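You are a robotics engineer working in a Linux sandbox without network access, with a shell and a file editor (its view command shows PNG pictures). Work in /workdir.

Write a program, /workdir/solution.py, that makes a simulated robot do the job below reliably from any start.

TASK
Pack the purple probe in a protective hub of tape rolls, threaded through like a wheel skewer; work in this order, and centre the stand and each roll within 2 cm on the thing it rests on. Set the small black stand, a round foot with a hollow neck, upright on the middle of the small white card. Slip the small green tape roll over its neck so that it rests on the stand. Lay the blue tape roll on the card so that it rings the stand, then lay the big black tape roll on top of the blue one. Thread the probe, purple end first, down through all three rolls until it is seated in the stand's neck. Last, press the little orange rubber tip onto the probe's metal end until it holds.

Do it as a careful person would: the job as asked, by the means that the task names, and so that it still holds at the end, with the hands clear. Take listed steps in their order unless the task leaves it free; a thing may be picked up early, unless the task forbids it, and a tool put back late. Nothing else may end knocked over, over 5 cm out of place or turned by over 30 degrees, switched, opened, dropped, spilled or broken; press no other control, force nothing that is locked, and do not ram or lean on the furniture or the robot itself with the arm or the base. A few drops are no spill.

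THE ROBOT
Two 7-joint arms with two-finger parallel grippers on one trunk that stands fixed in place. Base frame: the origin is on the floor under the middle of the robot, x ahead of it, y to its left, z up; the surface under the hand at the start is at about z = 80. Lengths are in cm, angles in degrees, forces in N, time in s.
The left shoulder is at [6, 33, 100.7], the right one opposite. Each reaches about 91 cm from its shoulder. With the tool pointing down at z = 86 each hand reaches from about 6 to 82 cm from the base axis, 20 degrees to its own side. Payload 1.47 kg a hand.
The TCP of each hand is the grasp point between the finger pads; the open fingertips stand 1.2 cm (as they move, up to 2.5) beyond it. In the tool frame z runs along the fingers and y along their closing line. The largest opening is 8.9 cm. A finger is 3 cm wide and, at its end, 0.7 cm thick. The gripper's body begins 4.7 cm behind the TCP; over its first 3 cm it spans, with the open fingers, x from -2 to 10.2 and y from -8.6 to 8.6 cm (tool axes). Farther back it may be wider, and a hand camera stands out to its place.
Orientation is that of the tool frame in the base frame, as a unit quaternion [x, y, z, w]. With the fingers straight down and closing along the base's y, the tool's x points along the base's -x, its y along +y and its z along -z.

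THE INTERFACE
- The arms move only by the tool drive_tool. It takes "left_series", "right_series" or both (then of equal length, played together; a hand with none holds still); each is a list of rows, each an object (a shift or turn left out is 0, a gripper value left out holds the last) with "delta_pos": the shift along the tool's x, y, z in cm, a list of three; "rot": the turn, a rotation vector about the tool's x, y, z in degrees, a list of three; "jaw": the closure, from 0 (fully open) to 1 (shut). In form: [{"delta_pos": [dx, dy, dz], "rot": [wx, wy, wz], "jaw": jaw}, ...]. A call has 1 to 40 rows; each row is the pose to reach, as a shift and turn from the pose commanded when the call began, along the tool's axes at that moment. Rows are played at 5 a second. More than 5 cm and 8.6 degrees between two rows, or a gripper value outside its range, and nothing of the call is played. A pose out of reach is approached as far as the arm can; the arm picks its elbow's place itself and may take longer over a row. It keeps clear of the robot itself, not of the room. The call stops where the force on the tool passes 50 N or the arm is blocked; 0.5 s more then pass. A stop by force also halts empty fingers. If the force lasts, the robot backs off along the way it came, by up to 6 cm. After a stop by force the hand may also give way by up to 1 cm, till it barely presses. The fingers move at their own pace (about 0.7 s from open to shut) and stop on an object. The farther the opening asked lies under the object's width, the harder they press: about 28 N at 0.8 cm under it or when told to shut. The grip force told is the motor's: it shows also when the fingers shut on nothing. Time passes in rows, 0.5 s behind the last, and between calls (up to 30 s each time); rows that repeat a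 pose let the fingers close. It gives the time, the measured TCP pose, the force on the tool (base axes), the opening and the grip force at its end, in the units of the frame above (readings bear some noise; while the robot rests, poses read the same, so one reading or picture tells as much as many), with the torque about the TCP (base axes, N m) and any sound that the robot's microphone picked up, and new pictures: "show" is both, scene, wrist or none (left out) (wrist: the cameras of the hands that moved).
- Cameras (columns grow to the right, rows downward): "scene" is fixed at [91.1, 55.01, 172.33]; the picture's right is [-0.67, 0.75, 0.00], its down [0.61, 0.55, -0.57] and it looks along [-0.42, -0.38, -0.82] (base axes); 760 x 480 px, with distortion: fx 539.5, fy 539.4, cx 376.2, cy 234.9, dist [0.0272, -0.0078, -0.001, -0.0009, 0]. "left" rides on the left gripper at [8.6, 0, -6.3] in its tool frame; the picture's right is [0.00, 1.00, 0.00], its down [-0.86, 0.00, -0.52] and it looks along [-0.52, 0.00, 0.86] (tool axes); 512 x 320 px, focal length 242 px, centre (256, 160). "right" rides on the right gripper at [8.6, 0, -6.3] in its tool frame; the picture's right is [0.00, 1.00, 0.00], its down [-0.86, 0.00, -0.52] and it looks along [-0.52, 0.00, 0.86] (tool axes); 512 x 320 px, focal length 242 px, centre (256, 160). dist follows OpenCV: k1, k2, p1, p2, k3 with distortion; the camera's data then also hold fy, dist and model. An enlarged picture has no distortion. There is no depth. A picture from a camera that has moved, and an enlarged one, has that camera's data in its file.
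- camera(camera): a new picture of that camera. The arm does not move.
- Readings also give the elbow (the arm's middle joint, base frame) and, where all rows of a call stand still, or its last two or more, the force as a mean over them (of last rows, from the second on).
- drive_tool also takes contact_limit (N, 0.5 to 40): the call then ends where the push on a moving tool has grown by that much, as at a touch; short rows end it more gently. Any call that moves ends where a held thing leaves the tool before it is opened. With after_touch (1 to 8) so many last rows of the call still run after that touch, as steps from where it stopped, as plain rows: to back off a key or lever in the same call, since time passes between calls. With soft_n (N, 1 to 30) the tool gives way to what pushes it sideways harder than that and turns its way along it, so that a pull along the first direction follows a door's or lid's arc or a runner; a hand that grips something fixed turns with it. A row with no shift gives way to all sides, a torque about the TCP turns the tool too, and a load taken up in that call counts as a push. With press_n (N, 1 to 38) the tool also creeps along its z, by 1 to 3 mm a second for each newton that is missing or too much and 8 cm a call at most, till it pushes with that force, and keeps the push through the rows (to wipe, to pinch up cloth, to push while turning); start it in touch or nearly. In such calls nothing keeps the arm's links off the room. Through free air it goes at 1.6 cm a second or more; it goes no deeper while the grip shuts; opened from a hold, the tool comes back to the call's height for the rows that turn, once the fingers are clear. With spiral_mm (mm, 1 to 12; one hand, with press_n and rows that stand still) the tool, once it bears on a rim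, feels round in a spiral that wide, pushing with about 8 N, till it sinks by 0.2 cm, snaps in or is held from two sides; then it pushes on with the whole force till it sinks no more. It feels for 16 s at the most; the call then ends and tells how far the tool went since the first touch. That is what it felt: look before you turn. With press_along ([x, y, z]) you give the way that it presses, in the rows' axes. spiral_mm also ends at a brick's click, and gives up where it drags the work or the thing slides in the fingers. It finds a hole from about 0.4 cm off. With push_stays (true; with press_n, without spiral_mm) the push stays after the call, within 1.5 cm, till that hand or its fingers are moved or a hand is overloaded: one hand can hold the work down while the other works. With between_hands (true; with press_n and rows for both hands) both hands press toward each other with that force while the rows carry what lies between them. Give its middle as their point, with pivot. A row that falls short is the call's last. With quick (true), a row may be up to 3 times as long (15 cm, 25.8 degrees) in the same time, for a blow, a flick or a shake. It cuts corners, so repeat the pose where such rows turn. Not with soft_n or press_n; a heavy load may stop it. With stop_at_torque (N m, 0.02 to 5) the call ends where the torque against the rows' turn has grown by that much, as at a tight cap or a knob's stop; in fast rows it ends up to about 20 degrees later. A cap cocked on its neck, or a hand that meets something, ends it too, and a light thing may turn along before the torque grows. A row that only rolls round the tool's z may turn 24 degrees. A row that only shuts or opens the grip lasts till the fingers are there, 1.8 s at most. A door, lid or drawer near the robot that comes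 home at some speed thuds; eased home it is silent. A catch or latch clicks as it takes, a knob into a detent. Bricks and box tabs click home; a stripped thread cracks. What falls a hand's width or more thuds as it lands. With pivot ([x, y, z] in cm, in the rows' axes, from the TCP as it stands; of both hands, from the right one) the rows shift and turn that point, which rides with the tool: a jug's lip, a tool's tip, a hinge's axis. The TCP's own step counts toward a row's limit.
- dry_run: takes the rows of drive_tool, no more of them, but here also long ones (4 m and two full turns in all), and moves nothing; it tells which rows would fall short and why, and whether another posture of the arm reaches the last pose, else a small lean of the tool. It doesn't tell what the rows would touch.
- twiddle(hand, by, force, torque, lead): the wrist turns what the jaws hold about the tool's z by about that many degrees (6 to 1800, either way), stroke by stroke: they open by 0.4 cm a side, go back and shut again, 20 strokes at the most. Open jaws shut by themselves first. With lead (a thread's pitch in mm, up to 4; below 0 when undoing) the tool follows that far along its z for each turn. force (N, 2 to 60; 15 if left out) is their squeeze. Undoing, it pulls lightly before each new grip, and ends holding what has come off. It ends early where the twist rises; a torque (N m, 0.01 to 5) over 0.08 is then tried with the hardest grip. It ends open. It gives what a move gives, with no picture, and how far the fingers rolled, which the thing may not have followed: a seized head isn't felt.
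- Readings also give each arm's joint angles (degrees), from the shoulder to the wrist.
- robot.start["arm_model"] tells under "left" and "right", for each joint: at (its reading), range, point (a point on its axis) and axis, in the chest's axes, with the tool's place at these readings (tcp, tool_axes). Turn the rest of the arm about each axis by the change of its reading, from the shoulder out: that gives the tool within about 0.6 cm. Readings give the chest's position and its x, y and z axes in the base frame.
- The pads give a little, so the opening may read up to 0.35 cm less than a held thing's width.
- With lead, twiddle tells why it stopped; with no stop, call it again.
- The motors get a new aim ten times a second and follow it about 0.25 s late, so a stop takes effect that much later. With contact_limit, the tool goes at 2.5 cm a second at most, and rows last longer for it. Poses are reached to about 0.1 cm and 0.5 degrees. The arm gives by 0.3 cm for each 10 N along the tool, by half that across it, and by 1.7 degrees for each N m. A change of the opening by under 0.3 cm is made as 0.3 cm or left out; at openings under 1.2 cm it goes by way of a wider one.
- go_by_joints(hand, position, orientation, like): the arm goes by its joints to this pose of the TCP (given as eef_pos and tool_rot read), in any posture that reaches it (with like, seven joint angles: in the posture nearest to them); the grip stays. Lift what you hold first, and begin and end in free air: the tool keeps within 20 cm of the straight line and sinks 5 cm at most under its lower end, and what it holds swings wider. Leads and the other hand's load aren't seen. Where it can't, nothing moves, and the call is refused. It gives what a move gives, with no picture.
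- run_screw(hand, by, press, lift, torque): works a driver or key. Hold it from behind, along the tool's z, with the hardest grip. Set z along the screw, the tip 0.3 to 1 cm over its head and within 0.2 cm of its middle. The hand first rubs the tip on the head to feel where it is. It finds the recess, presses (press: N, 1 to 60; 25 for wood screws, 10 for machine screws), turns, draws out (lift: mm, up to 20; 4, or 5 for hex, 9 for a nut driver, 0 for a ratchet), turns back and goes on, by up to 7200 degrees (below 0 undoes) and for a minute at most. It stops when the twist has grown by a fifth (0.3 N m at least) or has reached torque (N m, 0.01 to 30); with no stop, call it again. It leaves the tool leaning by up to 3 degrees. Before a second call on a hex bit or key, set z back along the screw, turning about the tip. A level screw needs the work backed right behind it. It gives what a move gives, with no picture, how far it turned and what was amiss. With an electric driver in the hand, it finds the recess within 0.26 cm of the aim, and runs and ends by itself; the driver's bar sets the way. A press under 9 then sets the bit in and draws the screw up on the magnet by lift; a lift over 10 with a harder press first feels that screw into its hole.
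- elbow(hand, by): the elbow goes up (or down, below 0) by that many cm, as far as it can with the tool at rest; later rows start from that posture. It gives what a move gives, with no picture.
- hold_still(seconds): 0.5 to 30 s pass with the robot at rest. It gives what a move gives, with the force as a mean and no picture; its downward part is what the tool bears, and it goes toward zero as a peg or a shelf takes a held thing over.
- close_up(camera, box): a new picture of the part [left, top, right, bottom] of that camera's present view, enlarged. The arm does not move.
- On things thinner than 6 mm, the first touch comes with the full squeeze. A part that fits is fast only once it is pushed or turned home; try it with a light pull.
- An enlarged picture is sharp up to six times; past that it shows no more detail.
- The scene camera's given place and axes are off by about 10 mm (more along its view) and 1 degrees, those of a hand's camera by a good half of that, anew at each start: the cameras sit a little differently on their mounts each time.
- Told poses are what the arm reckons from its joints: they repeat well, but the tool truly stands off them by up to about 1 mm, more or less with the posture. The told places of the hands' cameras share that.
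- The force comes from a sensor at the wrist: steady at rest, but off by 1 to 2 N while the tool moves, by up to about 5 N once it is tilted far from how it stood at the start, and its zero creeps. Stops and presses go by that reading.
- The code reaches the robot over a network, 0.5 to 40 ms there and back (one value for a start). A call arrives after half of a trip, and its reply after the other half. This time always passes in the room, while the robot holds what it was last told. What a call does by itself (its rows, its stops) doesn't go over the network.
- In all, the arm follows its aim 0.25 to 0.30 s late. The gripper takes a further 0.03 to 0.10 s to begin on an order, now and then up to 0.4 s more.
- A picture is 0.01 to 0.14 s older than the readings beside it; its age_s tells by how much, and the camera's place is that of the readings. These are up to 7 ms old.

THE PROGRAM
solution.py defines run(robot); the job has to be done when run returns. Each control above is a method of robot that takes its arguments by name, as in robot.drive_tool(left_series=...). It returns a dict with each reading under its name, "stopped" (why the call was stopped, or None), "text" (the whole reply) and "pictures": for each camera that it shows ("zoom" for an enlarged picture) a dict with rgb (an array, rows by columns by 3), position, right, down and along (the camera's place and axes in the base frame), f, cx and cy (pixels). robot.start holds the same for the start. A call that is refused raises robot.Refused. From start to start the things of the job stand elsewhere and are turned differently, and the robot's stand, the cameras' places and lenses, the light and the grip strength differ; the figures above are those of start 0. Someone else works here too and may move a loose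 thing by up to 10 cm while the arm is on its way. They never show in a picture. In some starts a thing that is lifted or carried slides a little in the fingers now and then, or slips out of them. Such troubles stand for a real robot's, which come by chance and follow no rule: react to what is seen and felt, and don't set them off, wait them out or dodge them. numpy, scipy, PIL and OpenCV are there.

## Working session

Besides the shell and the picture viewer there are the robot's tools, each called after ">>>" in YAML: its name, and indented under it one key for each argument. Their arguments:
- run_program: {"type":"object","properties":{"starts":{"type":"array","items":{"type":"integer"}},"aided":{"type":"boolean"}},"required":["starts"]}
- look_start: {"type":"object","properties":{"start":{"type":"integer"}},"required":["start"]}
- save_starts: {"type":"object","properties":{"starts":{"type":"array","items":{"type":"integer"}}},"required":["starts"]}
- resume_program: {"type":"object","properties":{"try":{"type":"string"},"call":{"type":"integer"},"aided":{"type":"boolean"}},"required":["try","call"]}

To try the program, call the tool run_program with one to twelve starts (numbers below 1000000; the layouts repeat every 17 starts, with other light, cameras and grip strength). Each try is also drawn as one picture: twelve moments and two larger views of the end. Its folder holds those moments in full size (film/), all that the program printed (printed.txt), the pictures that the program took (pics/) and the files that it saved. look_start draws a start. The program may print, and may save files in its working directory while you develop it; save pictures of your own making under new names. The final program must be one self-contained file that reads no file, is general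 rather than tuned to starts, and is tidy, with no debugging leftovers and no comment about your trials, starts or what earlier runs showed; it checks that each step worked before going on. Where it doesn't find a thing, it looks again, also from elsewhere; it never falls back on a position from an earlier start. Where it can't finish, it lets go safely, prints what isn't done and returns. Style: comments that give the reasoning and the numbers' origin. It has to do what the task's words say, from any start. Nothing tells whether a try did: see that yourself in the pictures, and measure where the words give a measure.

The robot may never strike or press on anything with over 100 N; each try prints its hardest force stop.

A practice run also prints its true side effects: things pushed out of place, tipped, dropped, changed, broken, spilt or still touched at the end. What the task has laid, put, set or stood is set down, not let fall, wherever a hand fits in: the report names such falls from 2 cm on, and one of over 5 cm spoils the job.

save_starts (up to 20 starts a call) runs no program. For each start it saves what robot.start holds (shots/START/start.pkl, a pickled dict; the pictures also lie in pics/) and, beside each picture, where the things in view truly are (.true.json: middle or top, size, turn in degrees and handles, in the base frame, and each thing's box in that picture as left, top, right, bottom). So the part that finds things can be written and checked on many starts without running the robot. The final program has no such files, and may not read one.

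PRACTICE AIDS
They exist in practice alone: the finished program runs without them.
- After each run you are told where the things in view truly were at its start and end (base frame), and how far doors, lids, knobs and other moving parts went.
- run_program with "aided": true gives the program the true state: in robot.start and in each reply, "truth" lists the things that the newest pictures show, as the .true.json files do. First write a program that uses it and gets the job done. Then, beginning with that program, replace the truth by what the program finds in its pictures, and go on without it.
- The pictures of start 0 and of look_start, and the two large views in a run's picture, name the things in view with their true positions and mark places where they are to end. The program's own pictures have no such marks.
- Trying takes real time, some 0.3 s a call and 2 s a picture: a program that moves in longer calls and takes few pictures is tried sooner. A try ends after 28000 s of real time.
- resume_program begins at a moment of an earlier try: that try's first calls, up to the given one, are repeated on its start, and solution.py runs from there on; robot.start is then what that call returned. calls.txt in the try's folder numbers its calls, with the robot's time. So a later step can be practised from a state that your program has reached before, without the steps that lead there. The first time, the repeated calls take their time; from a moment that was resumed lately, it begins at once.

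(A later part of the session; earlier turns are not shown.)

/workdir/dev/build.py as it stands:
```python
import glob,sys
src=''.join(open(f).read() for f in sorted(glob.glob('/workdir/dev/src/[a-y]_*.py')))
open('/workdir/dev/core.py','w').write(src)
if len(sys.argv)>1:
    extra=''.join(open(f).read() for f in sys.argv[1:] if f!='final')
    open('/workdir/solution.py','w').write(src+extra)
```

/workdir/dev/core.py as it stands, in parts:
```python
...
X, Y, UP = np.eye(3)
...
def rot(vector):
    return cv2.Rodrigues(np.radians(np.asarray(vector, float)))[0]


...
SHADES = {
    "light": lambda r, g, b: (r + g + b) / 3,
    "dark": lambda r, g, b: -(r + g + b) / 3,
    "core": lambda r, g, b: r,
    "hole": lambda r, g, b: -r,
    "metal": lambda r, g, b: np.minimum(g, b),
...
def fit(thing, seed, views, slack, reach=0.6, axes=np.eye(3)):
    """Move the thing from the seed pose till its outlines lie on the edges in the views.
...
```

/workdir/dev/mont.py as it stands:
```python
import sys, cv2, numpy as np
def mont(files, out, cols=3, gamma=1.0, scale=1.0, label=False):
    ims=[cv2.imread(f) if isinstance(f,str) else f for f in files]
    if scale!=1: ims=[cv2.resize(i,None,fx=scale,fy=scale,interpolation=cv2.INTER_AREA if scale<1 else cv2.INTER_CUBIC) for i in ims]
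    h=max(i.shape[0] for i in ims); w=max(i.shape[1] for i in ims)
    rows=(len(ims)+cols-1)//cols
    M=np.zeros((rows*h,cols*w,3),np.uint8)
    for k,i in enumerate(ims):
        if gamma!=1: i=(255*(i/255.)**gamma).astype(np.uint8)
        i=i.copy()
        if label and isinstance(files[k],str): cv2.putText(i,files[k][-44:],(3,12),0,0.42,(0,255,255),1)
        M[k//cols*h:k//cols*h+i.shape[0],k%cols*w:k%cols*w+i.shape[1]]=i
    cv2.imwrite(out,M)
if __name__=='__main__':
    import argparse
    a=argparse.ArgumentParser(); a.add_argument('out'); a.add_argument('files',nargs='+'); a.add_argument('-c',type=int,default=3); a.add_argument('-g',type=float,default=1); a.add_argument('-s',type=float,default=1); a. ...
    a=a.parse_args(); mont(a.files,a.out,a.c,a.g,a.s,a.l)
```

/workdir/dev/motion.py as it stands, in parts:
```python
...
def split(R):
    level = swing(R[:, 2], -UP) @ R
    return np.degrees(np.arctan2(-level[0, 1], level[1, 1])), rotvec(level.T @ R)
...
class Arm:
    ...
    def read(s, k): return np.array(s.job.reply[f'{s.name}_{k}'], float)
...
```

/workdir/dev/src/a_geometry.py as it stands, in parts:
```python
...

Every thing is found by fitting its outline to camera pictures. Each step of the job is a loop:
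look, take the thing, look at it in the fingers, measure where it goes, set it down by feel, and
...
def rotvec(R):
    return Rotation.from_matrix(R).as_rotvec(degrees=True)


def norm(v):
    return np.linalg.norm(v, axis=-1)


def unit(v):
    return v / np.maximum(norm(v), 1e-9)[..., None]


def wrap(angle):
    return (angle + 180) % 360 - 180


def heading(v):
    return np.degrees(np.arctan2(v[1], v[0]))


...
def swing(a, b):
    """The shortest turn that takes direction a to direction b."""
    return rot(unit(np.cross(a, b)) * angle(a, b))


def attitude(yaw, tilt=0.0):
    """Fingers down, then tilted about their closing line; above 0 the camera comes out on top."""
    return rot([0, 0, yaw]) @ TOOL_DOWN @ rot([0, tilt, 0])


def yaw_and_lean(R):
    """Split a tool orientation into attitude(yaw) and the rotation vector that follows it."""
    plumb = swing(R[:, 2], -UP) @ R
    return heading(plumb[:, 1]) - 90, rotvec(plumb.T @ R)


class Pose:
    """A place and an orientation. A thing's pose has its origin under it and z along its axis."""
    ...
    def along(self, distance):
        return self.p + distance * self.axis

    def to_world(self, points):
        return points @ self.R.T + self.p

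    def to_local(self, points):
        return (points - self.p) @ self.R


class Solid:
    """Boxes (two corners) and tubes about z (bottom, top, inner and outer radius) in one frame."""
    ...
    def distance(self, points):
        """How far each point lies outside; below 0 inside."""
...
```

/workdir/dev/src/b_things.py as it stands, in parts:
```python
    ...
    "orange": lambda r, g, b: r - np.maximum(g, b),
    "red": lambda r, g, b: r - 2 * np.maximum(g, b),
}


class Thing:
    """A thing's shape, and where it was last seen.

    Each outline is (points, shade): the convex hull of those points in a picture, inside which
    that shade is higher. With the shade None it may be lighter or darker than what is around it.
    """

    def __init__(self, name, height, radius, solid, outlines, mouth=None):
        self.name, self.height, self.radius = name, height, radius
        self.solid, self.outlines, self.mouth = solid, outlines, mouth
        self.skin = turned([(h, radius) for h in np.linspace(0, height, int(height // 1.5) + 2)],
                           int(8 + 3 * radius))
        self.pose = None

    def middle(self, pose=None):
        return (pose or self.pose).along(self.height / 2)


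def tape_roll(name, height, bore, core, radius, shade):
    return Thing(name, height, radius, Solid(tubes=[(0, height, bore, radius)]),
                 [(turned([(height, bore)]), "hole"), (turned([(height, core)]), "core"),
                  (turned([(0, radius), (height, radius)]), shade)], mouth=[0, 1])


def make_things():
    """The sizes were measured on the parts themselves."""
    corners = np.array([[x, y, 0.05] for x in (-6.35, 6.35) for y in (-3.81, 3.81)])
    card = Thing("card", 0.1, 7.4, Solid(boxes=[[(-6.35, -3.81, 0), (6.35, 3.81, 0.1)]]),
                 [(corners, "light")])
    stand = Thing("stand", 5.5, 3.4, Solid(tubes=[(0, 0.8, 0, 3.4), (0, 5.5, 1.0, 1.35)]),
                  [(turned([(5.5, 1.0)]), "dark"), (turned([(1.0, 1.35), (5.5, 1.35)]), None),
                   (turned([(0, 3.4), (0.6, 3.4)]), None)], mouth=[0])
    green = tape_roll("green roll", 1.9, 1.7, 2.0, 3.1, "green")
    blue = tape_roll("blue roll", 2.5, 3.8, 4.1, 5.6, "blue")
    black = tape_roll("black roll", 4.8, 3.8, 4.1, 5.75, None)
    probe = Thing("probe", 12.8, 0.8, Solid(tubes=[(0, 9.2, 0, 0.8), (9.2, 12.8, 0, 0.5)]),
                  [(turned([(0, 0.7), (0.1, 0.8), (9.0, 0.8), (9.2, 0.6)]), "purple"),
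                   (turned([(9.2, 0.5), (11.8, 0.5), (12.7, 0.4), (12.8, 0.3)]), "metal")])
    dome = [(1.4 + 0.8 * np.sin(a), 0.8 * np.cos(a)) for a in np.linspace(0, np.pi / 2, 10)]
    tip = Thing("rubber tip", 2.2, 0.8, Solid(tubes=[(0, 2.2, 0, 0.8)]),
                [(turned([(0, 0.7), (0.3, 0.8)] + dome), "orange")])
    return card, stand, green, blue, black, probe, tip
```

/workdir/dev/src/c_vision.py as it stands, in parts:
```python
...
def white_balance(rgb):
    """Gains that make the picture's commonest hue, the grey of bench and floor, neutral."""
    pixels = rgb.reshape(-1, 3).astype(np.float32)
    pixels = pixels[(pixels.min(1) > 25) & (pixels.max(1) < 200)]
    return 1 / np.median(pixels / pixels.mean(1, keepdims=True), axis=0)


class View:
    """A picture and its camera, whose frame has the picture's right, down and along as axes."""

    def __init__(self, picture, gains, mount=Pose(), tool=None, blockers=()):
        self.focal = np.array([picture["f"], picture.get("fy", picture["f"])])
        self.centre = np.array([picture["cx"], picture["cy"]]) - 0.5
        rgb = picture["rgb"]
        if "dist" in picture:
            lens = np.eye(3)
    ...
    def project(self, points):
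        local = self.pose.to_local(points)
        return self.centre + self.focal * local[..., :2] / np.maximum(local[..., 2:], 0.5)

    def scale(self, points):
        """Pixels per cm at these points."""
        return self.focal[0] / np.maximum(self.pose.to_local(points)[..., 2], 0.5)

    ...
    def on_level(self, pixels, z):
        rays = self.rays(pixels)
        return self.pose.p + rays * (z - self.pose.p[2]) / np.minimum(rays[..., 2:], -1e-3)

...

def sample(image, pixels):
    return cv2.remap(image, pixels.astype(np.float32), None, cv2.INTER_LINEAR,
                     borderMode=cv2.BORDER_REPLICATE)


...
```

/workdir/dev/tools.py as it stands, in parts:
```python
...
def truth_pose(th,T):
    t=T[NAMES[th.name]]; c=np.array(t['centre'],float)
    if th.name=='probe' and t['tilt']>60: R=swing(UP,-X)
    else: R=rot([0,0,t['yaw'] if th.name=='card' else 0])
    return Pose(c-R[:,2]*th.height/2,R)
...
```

View /tmp/m1.png

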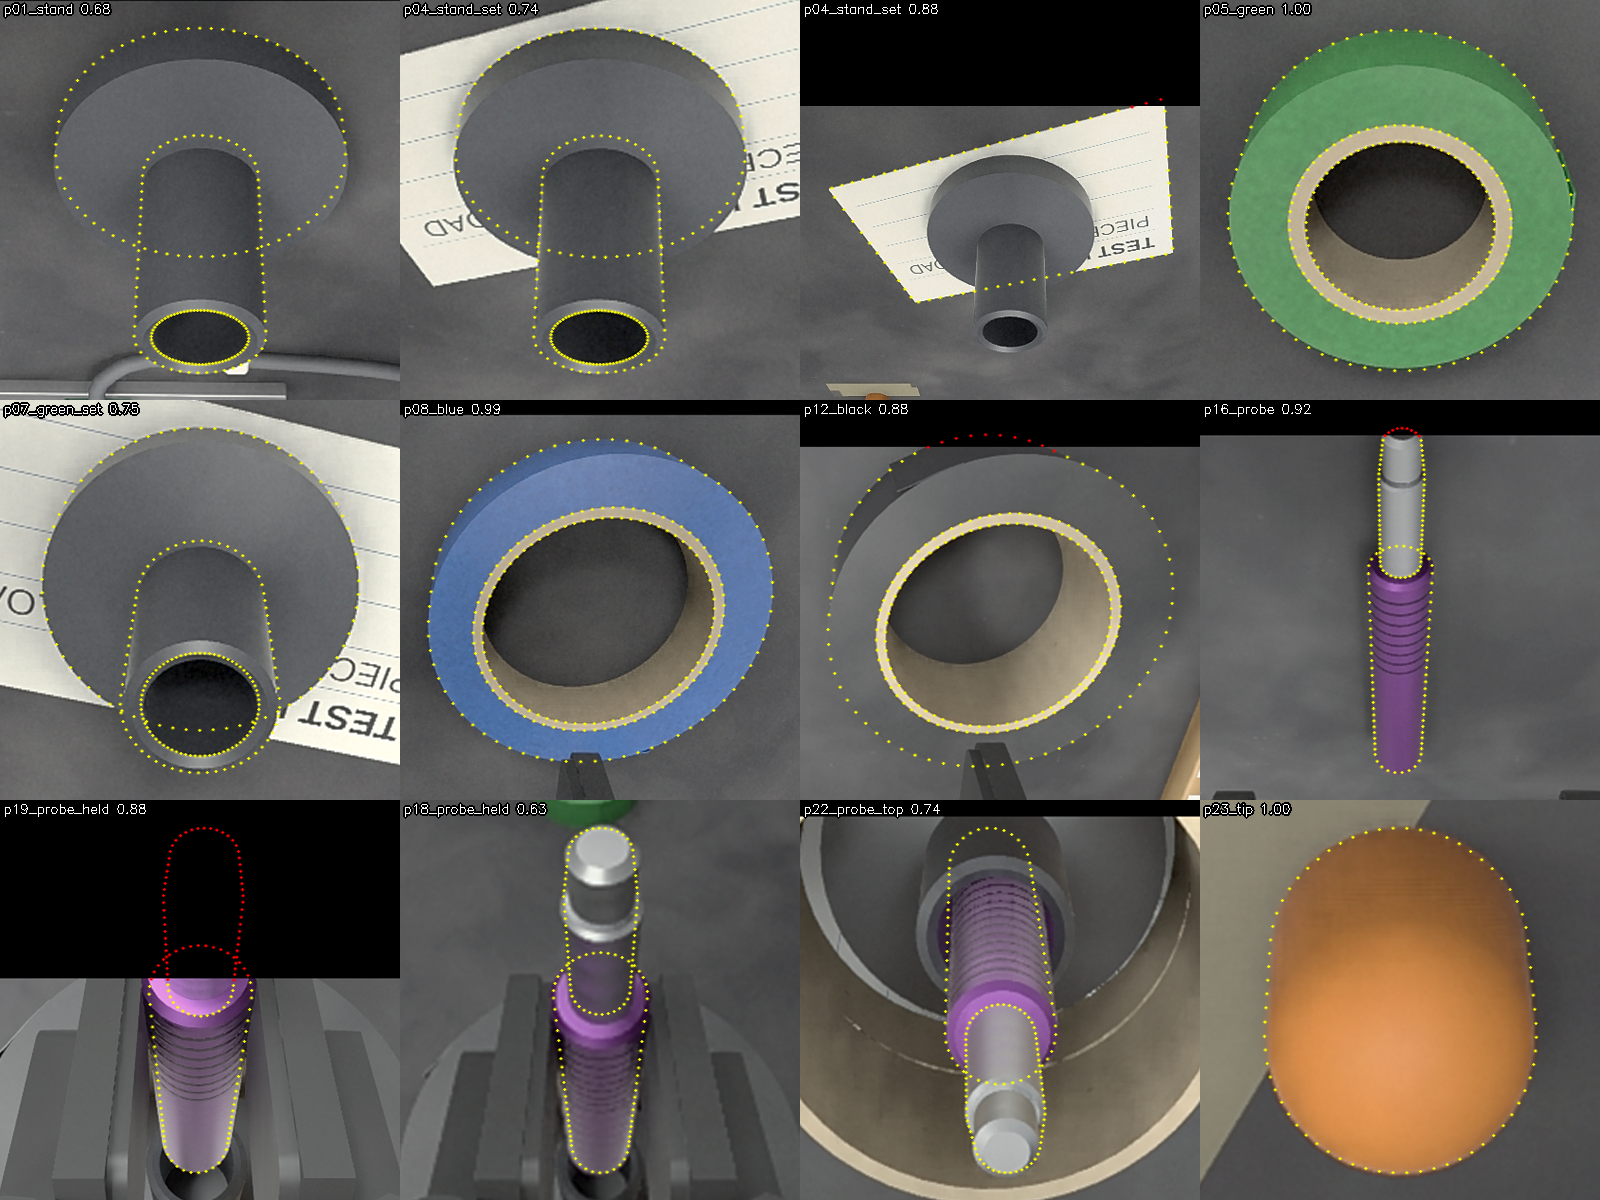

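```bash
cd /workdir/dev/src; python3 - <<'E'
s=open('b_things.py').read()
s=s.replace('''    "red": lambda r, g, b: r - 2 * np.maximum(g, b),
}
''','''}

# Hues that mark a thing from afar, as ratios, so that they hold in any brightness.
HUES = {
    "purple": lambda r, g, b: np.minimum(r, b) > 1.25 * g + 4,
    "orange": lambda r, g, b: (r > 1.35 * g + 4) & (g > 1.25 * b),
    "red": lambda r, g, b: (r > 2 * g + 10) & (g < 1.25 * b + 5),
}
''')
s=s.replace("outlines, mouth=None):","outlines, rings=()):").replace("self.solid, self.outlines, self.mouth = solid, outlines, mouth","self.solid, self.outlines, self.rings = solid, outlines, rings")
s=s.replace('''    that shade is higher. With the shade None it may be lighter or darker than what is around it.
''','''    that shade is higher. With the shade None it may be lighter or darker than what is around it.
    Each ring is (radius, shade, weight): a circle on its top by which it is picked out from afar.
''')
s=s.replace('''    return Thing(name, height, radius, Solid(tubes=[(0, height, bore, radius)]),
''','''    tape = [(radius, shade, 1), (core, shade, -1)] if shade else [(core, "blue", 1)]
    return Thing(name, height, radius, Solid(tubes=[(0, height, bore, radius)]),
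''')
s=s.replace('''shade)], mouth=[0, 1])''','''shade)],
                 [(bore, "hole", 1), (core, "core", 1)] + tape)''')
s=s.replace("mouth=[0])",'[(1.0, "dark", 1)])')
open('b_things.py','w').write(s)
E
cat > d_spot.py <<'E'
def level_grid(low, high, z, cell):
    xs, ys = np.meshgrid(np.arange(low[0], high[0], cell), np.arange(low[1], high[1], cell))
    return np.dstack([xs, ys, np.full_like(xs, z)])


def from_above(view, shade, grid):
    """A shade redrawn on a level grid, with grain 0 and no slope where the picture doesn't reach."""
    pixels = view.project(grid)
    inside = np.all((pixels > 0) & (pixels < view.size - 1), axis=-1)
    if not inside.any():
        return np.zeros(inside.shape, np.float32), inside
    spacing = norm(grid[0, 1] - grid[0, 0]) * np.median(view.scale(grid[inside]))
    return sample(cv2.GaussianBlur(view.shade(shade)[0], (0, 0), 0.35 * spacing), pixels), inside


def ring_seeds(thing, view, low, high, z):
    """Upright poses on level z where the slopes of the picture point the way of the thing's rings."""
    cell = 0.2
    grid = level_grid(low - thing.radius, high + thing.radius, z + thing.height, cell)
    score = 0
    for radius, shade, weight in thing.rings:
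        image, inside = from_above(view, shade, grid)
        down_y, down_x = -np.array(np.gradient(image)) * inside
        steepness = np.hypot(down_x, down_y) + 1.5
        reach = int(radius / cell) + 2
        dy, dx = np.mgrid[-reach:reach + 1, -reach:reach + 1]
        band = np.maximum(1 - np.abs(np.hypot(dx, dy) - radius / cell), 0)
        band /= band.sum() * np.maximum(np.hypot(dx, dy), 1)
        score += weight * (cv2.filter2D(down_x / steepness, -1, band * dx)
                           + cv2.filter2D(down_y / steepness, -1, band * dy))
    peaks = (score == cv2.dilate(score, np.ones((11, 11)))) & (score > 0.25)
    places = grid[peaks][np.argsort(-score[peaks])]
    return [Pose(p - thing.height * UP) for p in places if np.all((p[:2] > low) & (p[:2] < high))]


def patches(view, hue, z, least, most):
    """Patches of that hue with an area between the bounds, as points on level z, largest first."""
    mask = HUES[hue](*cv2.split(cv2.GaussianBlur(view.rgb, (0, 0), 0.8))).astype(np.uint8)
    count, labels = cv2.connectedComponents(cv2.morphologyEx(mask, cv2.MORPH_CLOSE, np.ones((3, 3))))
    found = []
    for label in np.flatnonzero(np.bincount(labels.ravel(), minlength=count)[1:] > 12) + 1:
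        points = view.on_level(np.argwhere(labels == label)[:, ::-1], z)
        area = np.sum(view.scale(points) ** -2.0)
        if least < area < most:
            found.append((area, points))
    return [points for _, points in sorted(found, key=lambda item: -item[0])]


def lying(middle, direction, thing):
    axis = rot([0, 0, direction]) @ X
    return Pose(middle - thing.height / 2 * axis, swing(UP, axis))


def probe_seeds(probe, view, z):
    """The probe lying along each purple patch, either way round, with a barrel end at a patch end."""
    seeds = []
    for points in patches(view, "purple", z + probe.radius, 3, 30):
        middle = points.mean(0)
        line = np.linalg.svd(points - middle, full_matrices=False)[2][0]
        for axis in (line, -line):
            ends = np.percentile((points - middle) @ axis, [0.5, 99.5])
            seeds.append(lying(middle + (ends.mean() + (probe.height - BARREL) / 2) * axis, heading(axis), probe))
    return seeds


def tip_seeds(tip, view, z):
    return [Pose(points.mean(0) - UP) for points in patches(view, "orange", z + 1, 1, 5)]


def card_seeds(view, low, high, z):
    """Rectangles of the card's size that are much lighter than the bench."""
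    cell = 0.2
    grid = level_grid(low - 8, high + 8, z, cell)
    image, inside = from_above(view, "light", grid)
    if not inside.any():
        return []
    white = inside & (image > 1.7 * np.percentile(image[inside], 20) + 20)
    seeds = []
    for contour in cv2.findContours(white.astype(np.uint8), cv2.RETR_EXTERNAL, cv2.CHAIN_APPROX_NONE)[0]:
        middle, (length, width), turn = cv2.minAreaRect(contour)
        if length < width:
            length, width, turn = width, length, turn + 90
        if abs(length * cell - 12.7) < 1.2 and abs(width * cell - 7.6) < 1.2:
            seeds.append(Pose(grid[0, 0] + cell * np.r_[middle, 0], rot([0, 0, turn])))
    return seeds


E
sed -i 's/^class Thing:/BARREL = 9.2  # length of the probe'"'"'s purple part\n\n\nclass Thing:/' b_things.py
cd /workdir; python3 dev/build.py; cat > /tmp/t.py <<'E'
import sys; sys.path.insert(0,'/workdir/dev')
from tools import *
import time
things=make_things(); card,stand,green,blue,black,probe,tip=things
low,high=np.array([32,-62.]),np.array([80,62.])
for s in range(17):
    st=pickle.load(open(f'shots/{s}/start.pkl','rb'))
    T={t['name']:t for t in json.load(open(glob.glob(f'shots/{s}/pics/*scene.true.json')[0]))['things']}
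    p=st['pictures']['scene']; v=View(p,white_balance(p['rgb'])); t0=time.time(); out=[]
    for th in things:
        seeds=card_seeds(v,low,high,80) if th is card else probe_seeds(th,v,80) if th is probe else tip_seeds(th,v,80) if th is tip else ring_seeds(th,v,low,high,80)
        res=[fit(th,sd,[v],[1,1,0.3,.1,.1,5]) for sd in seeds[:8]]
        tp=truth_pose(th,T)
        good=[(q,i) for i,(p_,q) in enumerate(res) if norm(p_.p-tp.p)<4]; bad=[q for p_,q in res if norm(p_.p-tp.p)>=4]
        out.append('%s %s/%s'%(th.name[:3],'%.2f#%d'%max(good) if good else '  --  ','%.2f'%max(bad) if bad else '    '))
    k=patches(v,'red',88.5,6,20)
    print('%2d'%s,' '.join(out),[p.mean(0)[:2].round(1).tolist() for p in k],round(time.time()-t0,1))
E
python3 /tmp/t.py
```

```text
 0 car 1.00#0/     sta 0.59#0/0.59 gre 0.97#0/0.43 blu 0.88#0/0.51 bla 0.69#1/0.36 pro 0.49#1/0.30 rub 1.00#0/0.65 [[75.1, 34.1]] 0.9
 1 car 1.00#0/     sta 0.64#0/0.48 gre 0.89#0/0.32 blu 0.90#0/0.43 bla 0.73#0/0.30 pro 0.44#1/0.25 rub 1.00#0/0.67 [[68.6, 25.6]] 0.8
 2 car   --  /     sta   --  /0.61 gre 0.92#0/0.35 blu 0.82#0/0.73 bla 0.96#0/0.35 pro 0.47#1/0.30 rub 1.00#0/0.28 [] 0.9
 3 car   --  /     sta 0.58#0/0.55 gre 0.92#0/0.29 blu 0.95#0/0.37 bla 0.72#5/0.33 pro 0.48#1/0.28 rub 1.00#0/0.65 [[70.1, 30.9]] 0.9
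 4 car 0.53#0/     sta 0.62#0/0.49 gre 1.00#0/0.29 blu 0.99#0/0.30 bla 0.72#2/0.79 pro 0.56#1/0.36 rub 1.00#0/0.65 [[69.2, 35.8]] 0.8
 5 car 1.00#0/     sta 0.53#4/0.47 gre 0.94#0/0.29 blu 0.93#0/0.67 bla 0.80#1/0.33 pro 0.57#1/0.31 rub 1.00#0/0.68 [[74.9, 25.4]] 0.9
 6 car 1.00#0/     sta 0.64#3/0.67 gre 0.95#0/0.34 blu 0.99#0/0.38 bla 0.76#0/0.78 pro 0.58#1/0.31 rub 1.00#0/0.65 [[69.1, 29.8]] 0.9
 7 car 1.00#0/     sta 0.48#0/0.55 gre 0.97#0/0.28 blu 0.96#0/0.40 bla 0.62#1/0.31 pro 0.50#1/0.31 rub 1.00#0/0.65 [[69.0, 24.8]] 0.9
 8 car 1.00#0/     sta 0.61#0/0.59 gre 1.00#0/0.22 blu 1.00#0/0.33 bla 0.56#1/0.71 pro 0.53#1/0.27 rub 1.00#0/0.68 [[79.1, 34.8]] 0.8
 9 car 1.00#0/     sta 0.62#0/0.53 gre 0.87#0/0.39 blu 0.94#0/0.46 bla 0.74#0/0.73 pro 0.49#1/0.25 rub 0.99#0/0.65 [[68.3, 30.4]] 0.9
10 car 0.88#0/     sta   --  /0.68 gre 0.88#0/0.33 blu 0.95#0/0.41 bla   --  /0.29 pro   --  /0.51 rub 1.00#0/0.68 [[74.6, 37.2]] 0.9
11 car 1.00#1/0.78 sta 0.62#0/0.53 gre 0.98#0/0.43 blu 1.00#0/0.49 bla 0.94#0/0.32 pro 0.47#1/0.25 rub 1.00#0/0.65 [[73.7, 30.5]] 0.8
12 car 0.86#0/     sta 0.66#1/0.60 gre 0.84#0/0.29 blu 0.70#0/0.33 bla 0.95#0/0.31 pro 0.55#1/0.24 rub 1.00#1/0.14 [[80.8, 31.3]] 0.9
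13 car 0.76#0/     sta 0.60#0/0.52 gre 0.88#0/0.34 blu 0.99#0/0.33 bla 0.60#1/0.63 pro 0.54#1/0.28 rub 1.00#0/0.65 [[74.7, 24.0]] 0.9
14 car 0.99#0/     sta 0.57#0/0.53 gre 0.89#0/0.27 blu 0.98#0/0.35 bla 0.83#0/0.69 pro 0.49#1/0.28 rub 1.00#0/0.65 [] 0.9
15 car 0.76#0/     sta 0.62#1/0.50 gre 0.81#0/0.28 blu 1.00#0/0.35 bla   --  /0.78 pro 0.51#1/0.29 rub 1.00#0/0.67 [[80.5, 28.4]] 0.9
16 car 0.82#0/     sta 0.55#2/0.67 gre 0.65#0/0.34 blu 0.69#0/0.39 bla 0.91#0/0.52 pro 0.49#1/0.28 rub 1.00#0/0.76 [] 0.9
```

```bash
cd /workdir/dev/src; python3 - <<'E'
s=open('c_vision.py').read()
a=s.index('class View:'); b=s.index('def sample(')
s=s[:a]+'''class Camera:
    """A pinhole camera, whose frame has the picture's right, down and along as axes.

    `blockers` are the solids that may hide things from it, each with its pose.
    """

    def __init__(self, pose, picture, blockers=()):
        self.pose, self.blockers = pose, blockers
        self.focal = picture["f"]
        self.centre = np.array([picture["cx"], picture["cy"]]) - 0.5
        self.size = np.array(picture["rgb"].shape[1::-1])

    def project(self, points):
        local = self.pose.to_local(points)
        return self.centre + self.focal * local[..., :2] / np.maximum(local[..., 2:], 0.5)

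    def scale(self, points):
        """Pixels per cm at these points."""
        return self.focal / np.maximum(self.pose.to_local(points)[..., 2], 0.5)

    def rays(self, pixels):
        flat = (pixels - self.centre) / self.focal
        return np.concatenate([flat, np.ones_like(flat[..., :1])], -1) @ self.pose.R.T

    def on_level(self, pixels, z):
        rays = self.rays(pixels)
        return self.pose.p + rays * (z - self.pose.p[2]) / np.minimum(rays[..., 2:], -1e-3)

    def shows(self, points, but=None):
        """Which points lie in the picture with nothing but that solid in front of them."""
        pixels = self.project(points)
        shown = np.all((pixels > 3) & (pixels < self.size - 4), axis=-1)
        steps = np.geomspace(0.1, 0.8 * norm(self.pose.p - points[0]), 60)[:, None]
        sight = points[:, None] + unit(self.pose.p - points)[:, None] * steps
        for solid, pose in self.blockers:
            if solid is not but:
                shown &= solid.distance(pose.to_local(sight)).min(1) > 0.03
        return shown


def told_pose(picture):
    axes = np.column_stack([picture[name] for name in ("right", "down", "along")])
    return Pose(picture["position"], Rotation.from_matrix(axes).as_matrix())


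class View(Camera):
    """A picture with its camera; `mount` is where the camera truly is, seen from its told pose."""

    def __init__(self, picture, gains, mount=Pose(), blockers=()):
        self.told = told_pose(picture)
        super().__init__(self.told @ mount, picture, blockers)
        self.rgb = picture["rgb"].astype(np.float32) * gains
        self.shades = {}

    def shade(self, name):
        """That shade over the whole picture, and the grain of its slope."""
        if name not in self.shades:
            image = cv2.GaussianBlur(SHADES[name](*cv2.split(self.rgb)), (0, 0), 0.8)
            self.shades[name] = image, 0.15 + 1.5 * np.median(np.abs(np.diff(image)))
        return self.shades[name]


'''+s[b:]
open('c_vision.py','w').write(s)
s=open('d_spot.py').read()
a=s.index('def card_seeds')
s=s[:a]+'''def card_seeds(view, low, high, z):
    """Light rectangles of the card's size. The higher cuts part it from the floor behind it."""
    cell = 0.2
    grid = level_grid(low - 8, high + 8, z, cell)
    image, inside = from_above(view, "light", grid)
    seeds = []
    for cut in np.linspace(*np.percentile(image[inside], [20, 99.8]), 7)[2:-1] if inside.any() else []:
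        white = (inside & (image > cut)).astype(np.uint8)
        for contour in cv2.findContours(white, cv2.RETR_EXTERNAL, cv2.CHAIN_APPROX_NONE)[0]:
            middle, (length, width), turn = cv2.minAreaRect(contour)
            if length < width:
                length, width, turn = width, length, turn + 90
            if abs(length * cell - 12.7) < 1.2 and abs(width * cell - 7.6) < 1.2:
                seeds.append(Pose(grid[0, 0] + cell * np.r_[middle, 0], rot([0, 0, turn])))
    return seeds


'''
open('d_spot.py','w').write(s)
E
cat > e_arm.py <<'E'
# ---------------------------------------------------------------------------- the arms

OPEN = 8.9  # the largest opening


class Setback(Exception):
    """An attempt came to nothing; a fresh look may put it right."""


def finger_reach(width):
    """How far the fingertips stand beyond the TCP; the linkage draws them back as it opens."""
    return np.interp(width, [1.8, 2.7, 4.4, 6.2, 7.6, OPEN], [2.5, 2.47, 2.37, 2.05, 1.7, 1.22])


def finger_boxes(width):
    """Pad, rib, link and knuckle of both fingers, in the tool frame."""
    y, z = width / 2, finger_reach(width)
    parts = [(y + 0.7, z - 0.8, z), (y + 1.3, z - 4.3, z - 0.8), (y + 3, z - 6.3, z - 3.8),
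             (min(y + 5.3, 8.8), -10, z - 6.3)]
    return [[(-1.5, min(side * y, side * back), z0), (1.5, max(side * y, side * back), z1)]
            for back, z0, z1 in parts for side in (1, -1)]


# Palm, motor housing, cable box and camera, in the tool frame.
BODY_BOXES = [[(-2.4, -5.3, -8), (2.4, 5.3, -4.7)], [(-4, -5.3, -24), (4, 5.3, -8)],
              [(-5.8, -1.5, -12.8), (-3.3, 1.5, -8.2)], [(2, -2.5, -10), (11.2, 2.5, -5)]]


def hand_skin(width):
    """Points about 1.5 cm apart on the surface of the hand."""
    skin = []
    for low, high in np.array(finger_boxes(width) + BODY_BOXES):
        lines = [np.linspace(a, b, int((b - a) // 1.8) + 2) for a, b in zip(low, high)]
        grid = np.stack(np.meshgrid(*lines), -1).reshape(-1, 3)
        skin.append(grid[np.any((grid == low) | (grid == high), axis=1)])
    return np.vstack(skin)


def between(start, goal, step, long_way=False):
    """Poses along a straight line, at most `step` and 7 degrees apart (a row allows 5 and 8.6)."""
    (yaw, lean), (goal_yaw, goal_lean) = yaw_and_lean(start.R), yaw_and_lean(goal.R)
    turn = wrap(goal_yaw - yaw)
    turn -= 360 * np.sign(turn) * long_way
    count = int(max(norm(goal.p - start.p) / step, np.hypot(turn, norm(goal_lean - lean)) / 7)) + 1
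    return [Pose(start.p + t * (goal.p - start.p), attitude(yaw + t * turn) @ rot(lean + t * (goal_lean - lean)))
            for t in np.arange(1, count + 1) / count]


class Arm:
    """One arm with its gripper and its camera."""

    def __init__(self, job, name):
        self.job, self.name, self.side = job, name, 1 if name == "left" else -1
        start = job.robot.start
        model, chest = start["arm_model"][name], np.array(start["chest position"])
        self.model_angles, self.limits = np.array(model["at"]), np.array(model["range"])
        self.model_points, self.model_axes = np.array(model["point"]) + chest, unit(np.array(model["axis"]))
        self.model_tool = Pose(model["tcp"] + chest, Rotation.from_matrix(np.transpose(model["tool_axes"])).as_matrix())
        self.lens = start["pictures"][name]
        self.gains = white_balance(self.lens["rgb"])
        self.camera_seat = self.pose.inverse @ told_pose(self.lens)
        self.mount = Pose()
        self.load = None  # the thing in the fingers
        self.grip = None  # its pose in the tool frame

    def reading(self, name):
        return np.array(self.job.reply[f"{self.name}_{name}"], float)

    @property
    def pose(self):
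        return Pose(self.reading("eef_pos"), Rotation.from_quat(self.reading("tool_rot")).as_matrix())

    @property
    def width(self):
        return float(self.reading("width"))

    # -- kinematics

    def forward(self, joints):
        """The tool's pose at these joint angles, and its motion per radian of each joint."""
        carried, points, axes = Pose(), [], []
        for point, axis, change in zip(self.model_points, self.model_axes, joints - self.model_angles):
            points.append(carried.to_world(point))
            axes.append(carried.R @ axis)
            turn = rot(axis * change)
            carried = carried @ Pose(point - turn @ point, turn)
        tool = carried @ self.model_tool
        return tool, np.c_[np.cross(axes, tool.p - np.array(points)), 20 * np.array(axes)].T

    def solve(self, pose, joints=None):
        """Joint angles for that pose, or None. The third joint stays, which keeps the elbow up."""
        fresh = joints is None
        if fresh:
            bearing = heading(pose.along(-25) - self.model_points[0])
            roll = wrap(self.side * (yaw_and_lean(pose.R)[0] - bearing) - 180)
            joints = [-self.side * bearing, 0, 0, 100, 0, 80, roll]
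        joints, free = np.array(joints, float), [0, 1, 3, 4, 5, 6]
        for _ in range(25):
            tool, slopes = self.forward(joints)
            miss = np.r_[pose.p - tool.p, 20 * cv2.Rodrigues(pose.R @ tool.R.T)[0].ravel()]
            if norm(miss) < 0.1:
                joints[6] = wrap(joints[6]) if fresh else joints[6]
                within = np.all((joints > self.limits[:, 0] + 4) & (joints < self.limits[:, 1] - 4))
                return joints if within else None
            slopes = slopes[:, free]
            change = np.degrees(np.linalg.solve(slopes.T @ slopes + np.eye(6), slopes.T @ miss))
            joints[free] += change * min(1, 25 / np.abs(change).max())
        return None

    def strain(self, pose):
        """0 for an easy posture; it grows toward a straight elbow or wrist and the ends of the rolls."""
        joints = self.solve(pose)
        if joints is None:
            return np.inf
        excess = [(55 - joints[3]) / 15, (40 - joints[5]) / 15, (joints[5] - 150) / 15,
                  (abs(joints[4]) - 100) / 30, (abs(joints[6]) - 130) / 20]
        return float(np.sum(np.maximum(excess, 0) ** 2))

    def can_follow(self, path):
        joints = self.reading("joint angles")
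        for pose in path:
            joints = self.solve(pose, joints)
            if joints is None:
                return False
        return True

    # -- moving

    def drive(self, path, **options):
        """Follow these poses. Tells whether that went through without a stop."""
        for first in range(0, len(path), 40):
            base = self.pose.inverse
            rows = [{"delta_pos": (base @ pose).p.tolist(), "rot": rotvec((base @ pose).R).tolist()}
                    for pose in path[first:first + 40]]
            self.job.reply = self.job.robot.drive_tool(**{f"{self.name}_series": rows}, **options)
            if self.job.reply["stopped"]:
                return False
        return True

    def line(self, goal, step=2.0, **options):
        return self.drive(between(self.pose, goal, step), **options)

    def jaw(self, width):
        rows = [{"jaw": float(np.clip(1 - width / OPEN, 0, 1))}] * 2
        self.job.reply = self.job.robot.drive_tool(**{f"{self.name}_series": rows})

E
cd /workdir; python3 dev/build.py; cat > solution.py <<'E'
import sys; sys.path.insert(0,'/workdir/dev')
from tools import *
class J: pass
def run(robot):
    j=J(); j.robot=robot; j.reply=robot.start
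    L,R=Arm(j,'left'),Arm(j,'right')
    things=make_things(); card,stand,green,blue,black,probe,tip=things
    T={t['name']:t for t in robot.start['truth']}
    data=[]
    def go(a,pose):
        for lw in (False,True):
            path=between(a.pose,pose,4,lw)
            if a.can_follow(path): break
        else: print('cannot',pose.p); return False
        a.drive(path); print(a.name,(a.pose.p-pose.p).round(2),a.reading('joint angles').round(),j.reply['stopped']); return True
    def pic(a,tag,th=None,half=None):
        if th is None: r=robot.camera(camera=a.name); p=r['pictures'][a.name]
        else:
            c=Camera(a.pose@a.camera_seat,a.lens); u=c.project(th); k=half*c.scale(th)
            r=robot.close_up(camera=a.name,box=[int(v) for v in (max(0,u[0]-1.6*k),max(0,u[1]-k),min(512,u[0]+1.6*k),min(320,u[1]+k))]); p=r['pictures']['zoom']
        for t in r.get('truth') or []: T[t['name']]=t
        data.append(dict(tag=tag,arm=a.name,p=p,tool=(a.pose.p,a.pose.R),width=a.width,T=dict(T),gains=a.gains,joints=a.reading('joint angles')))
    def aim(a,x,yaw,tilt,dist,off=24):
        A=attitude(yaw,tilt); d=np.array([-np.sin(np.radians(off)),0,np.cos(np.radians(off))])
        return Pose(x-A@(np.array([8.6,0,-6.3])+dist*d),A)
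    park=lambda a: go(a,Pose([30,45*a.side,110],attitude(90*a.side)))
    park(R)
    for a in (L,R):
        s=a.side
        go(a,Pose([48,22*s,112],attitude(180,20))); pic(a,'over')
        c=truth_pose(card,T).p
        for yaw,tilt,z in [(180,0,114),(180,0,97),(90,0,97),(270,0,97),(270,0,89),(210,0,89),(150,0,89),(90,0,89)]:
            A=attitude(yaw*s,tilt)
            if go(a,Pose([c[0],c[1],z],A)): pic(a,'card')
        for yaw,tilt in [(90,30),(180,30),(270,30),(270,-15),(90,-15)]:
            if go(a,aim(a,c,yaw*s,tilt,24)): pic(a,'card')
        go(a,Pose(a.pose.p+8*UP,a.pose.R))
        for th,z,half in ([(stand,97,5),(green,91,4),(blue,96,7)] if a is L else [(black,98,7),(probe,92,7),(tip,89,1.8)]):
            m=th.middle(truth_pose(th,T))
            for yaw,tilt in [(60,0),(180,0),(290,-15)] if th is not stand else [(60,-10),(20,-25),(300,-10)]:
                A=attitude(yaw*s,tilt)
                if go(a,Pose(m-(z-m[2])*A[:,2],A)): pic(a,th.name,m,half)
            go(a,Pose([min(a.pose.p[0],58),a.pose.p[1],100],a.pose.R))
        park(a)
    pickle.dump(data,open('data.pkl','wb'))
E
```

```text
(no output)
```

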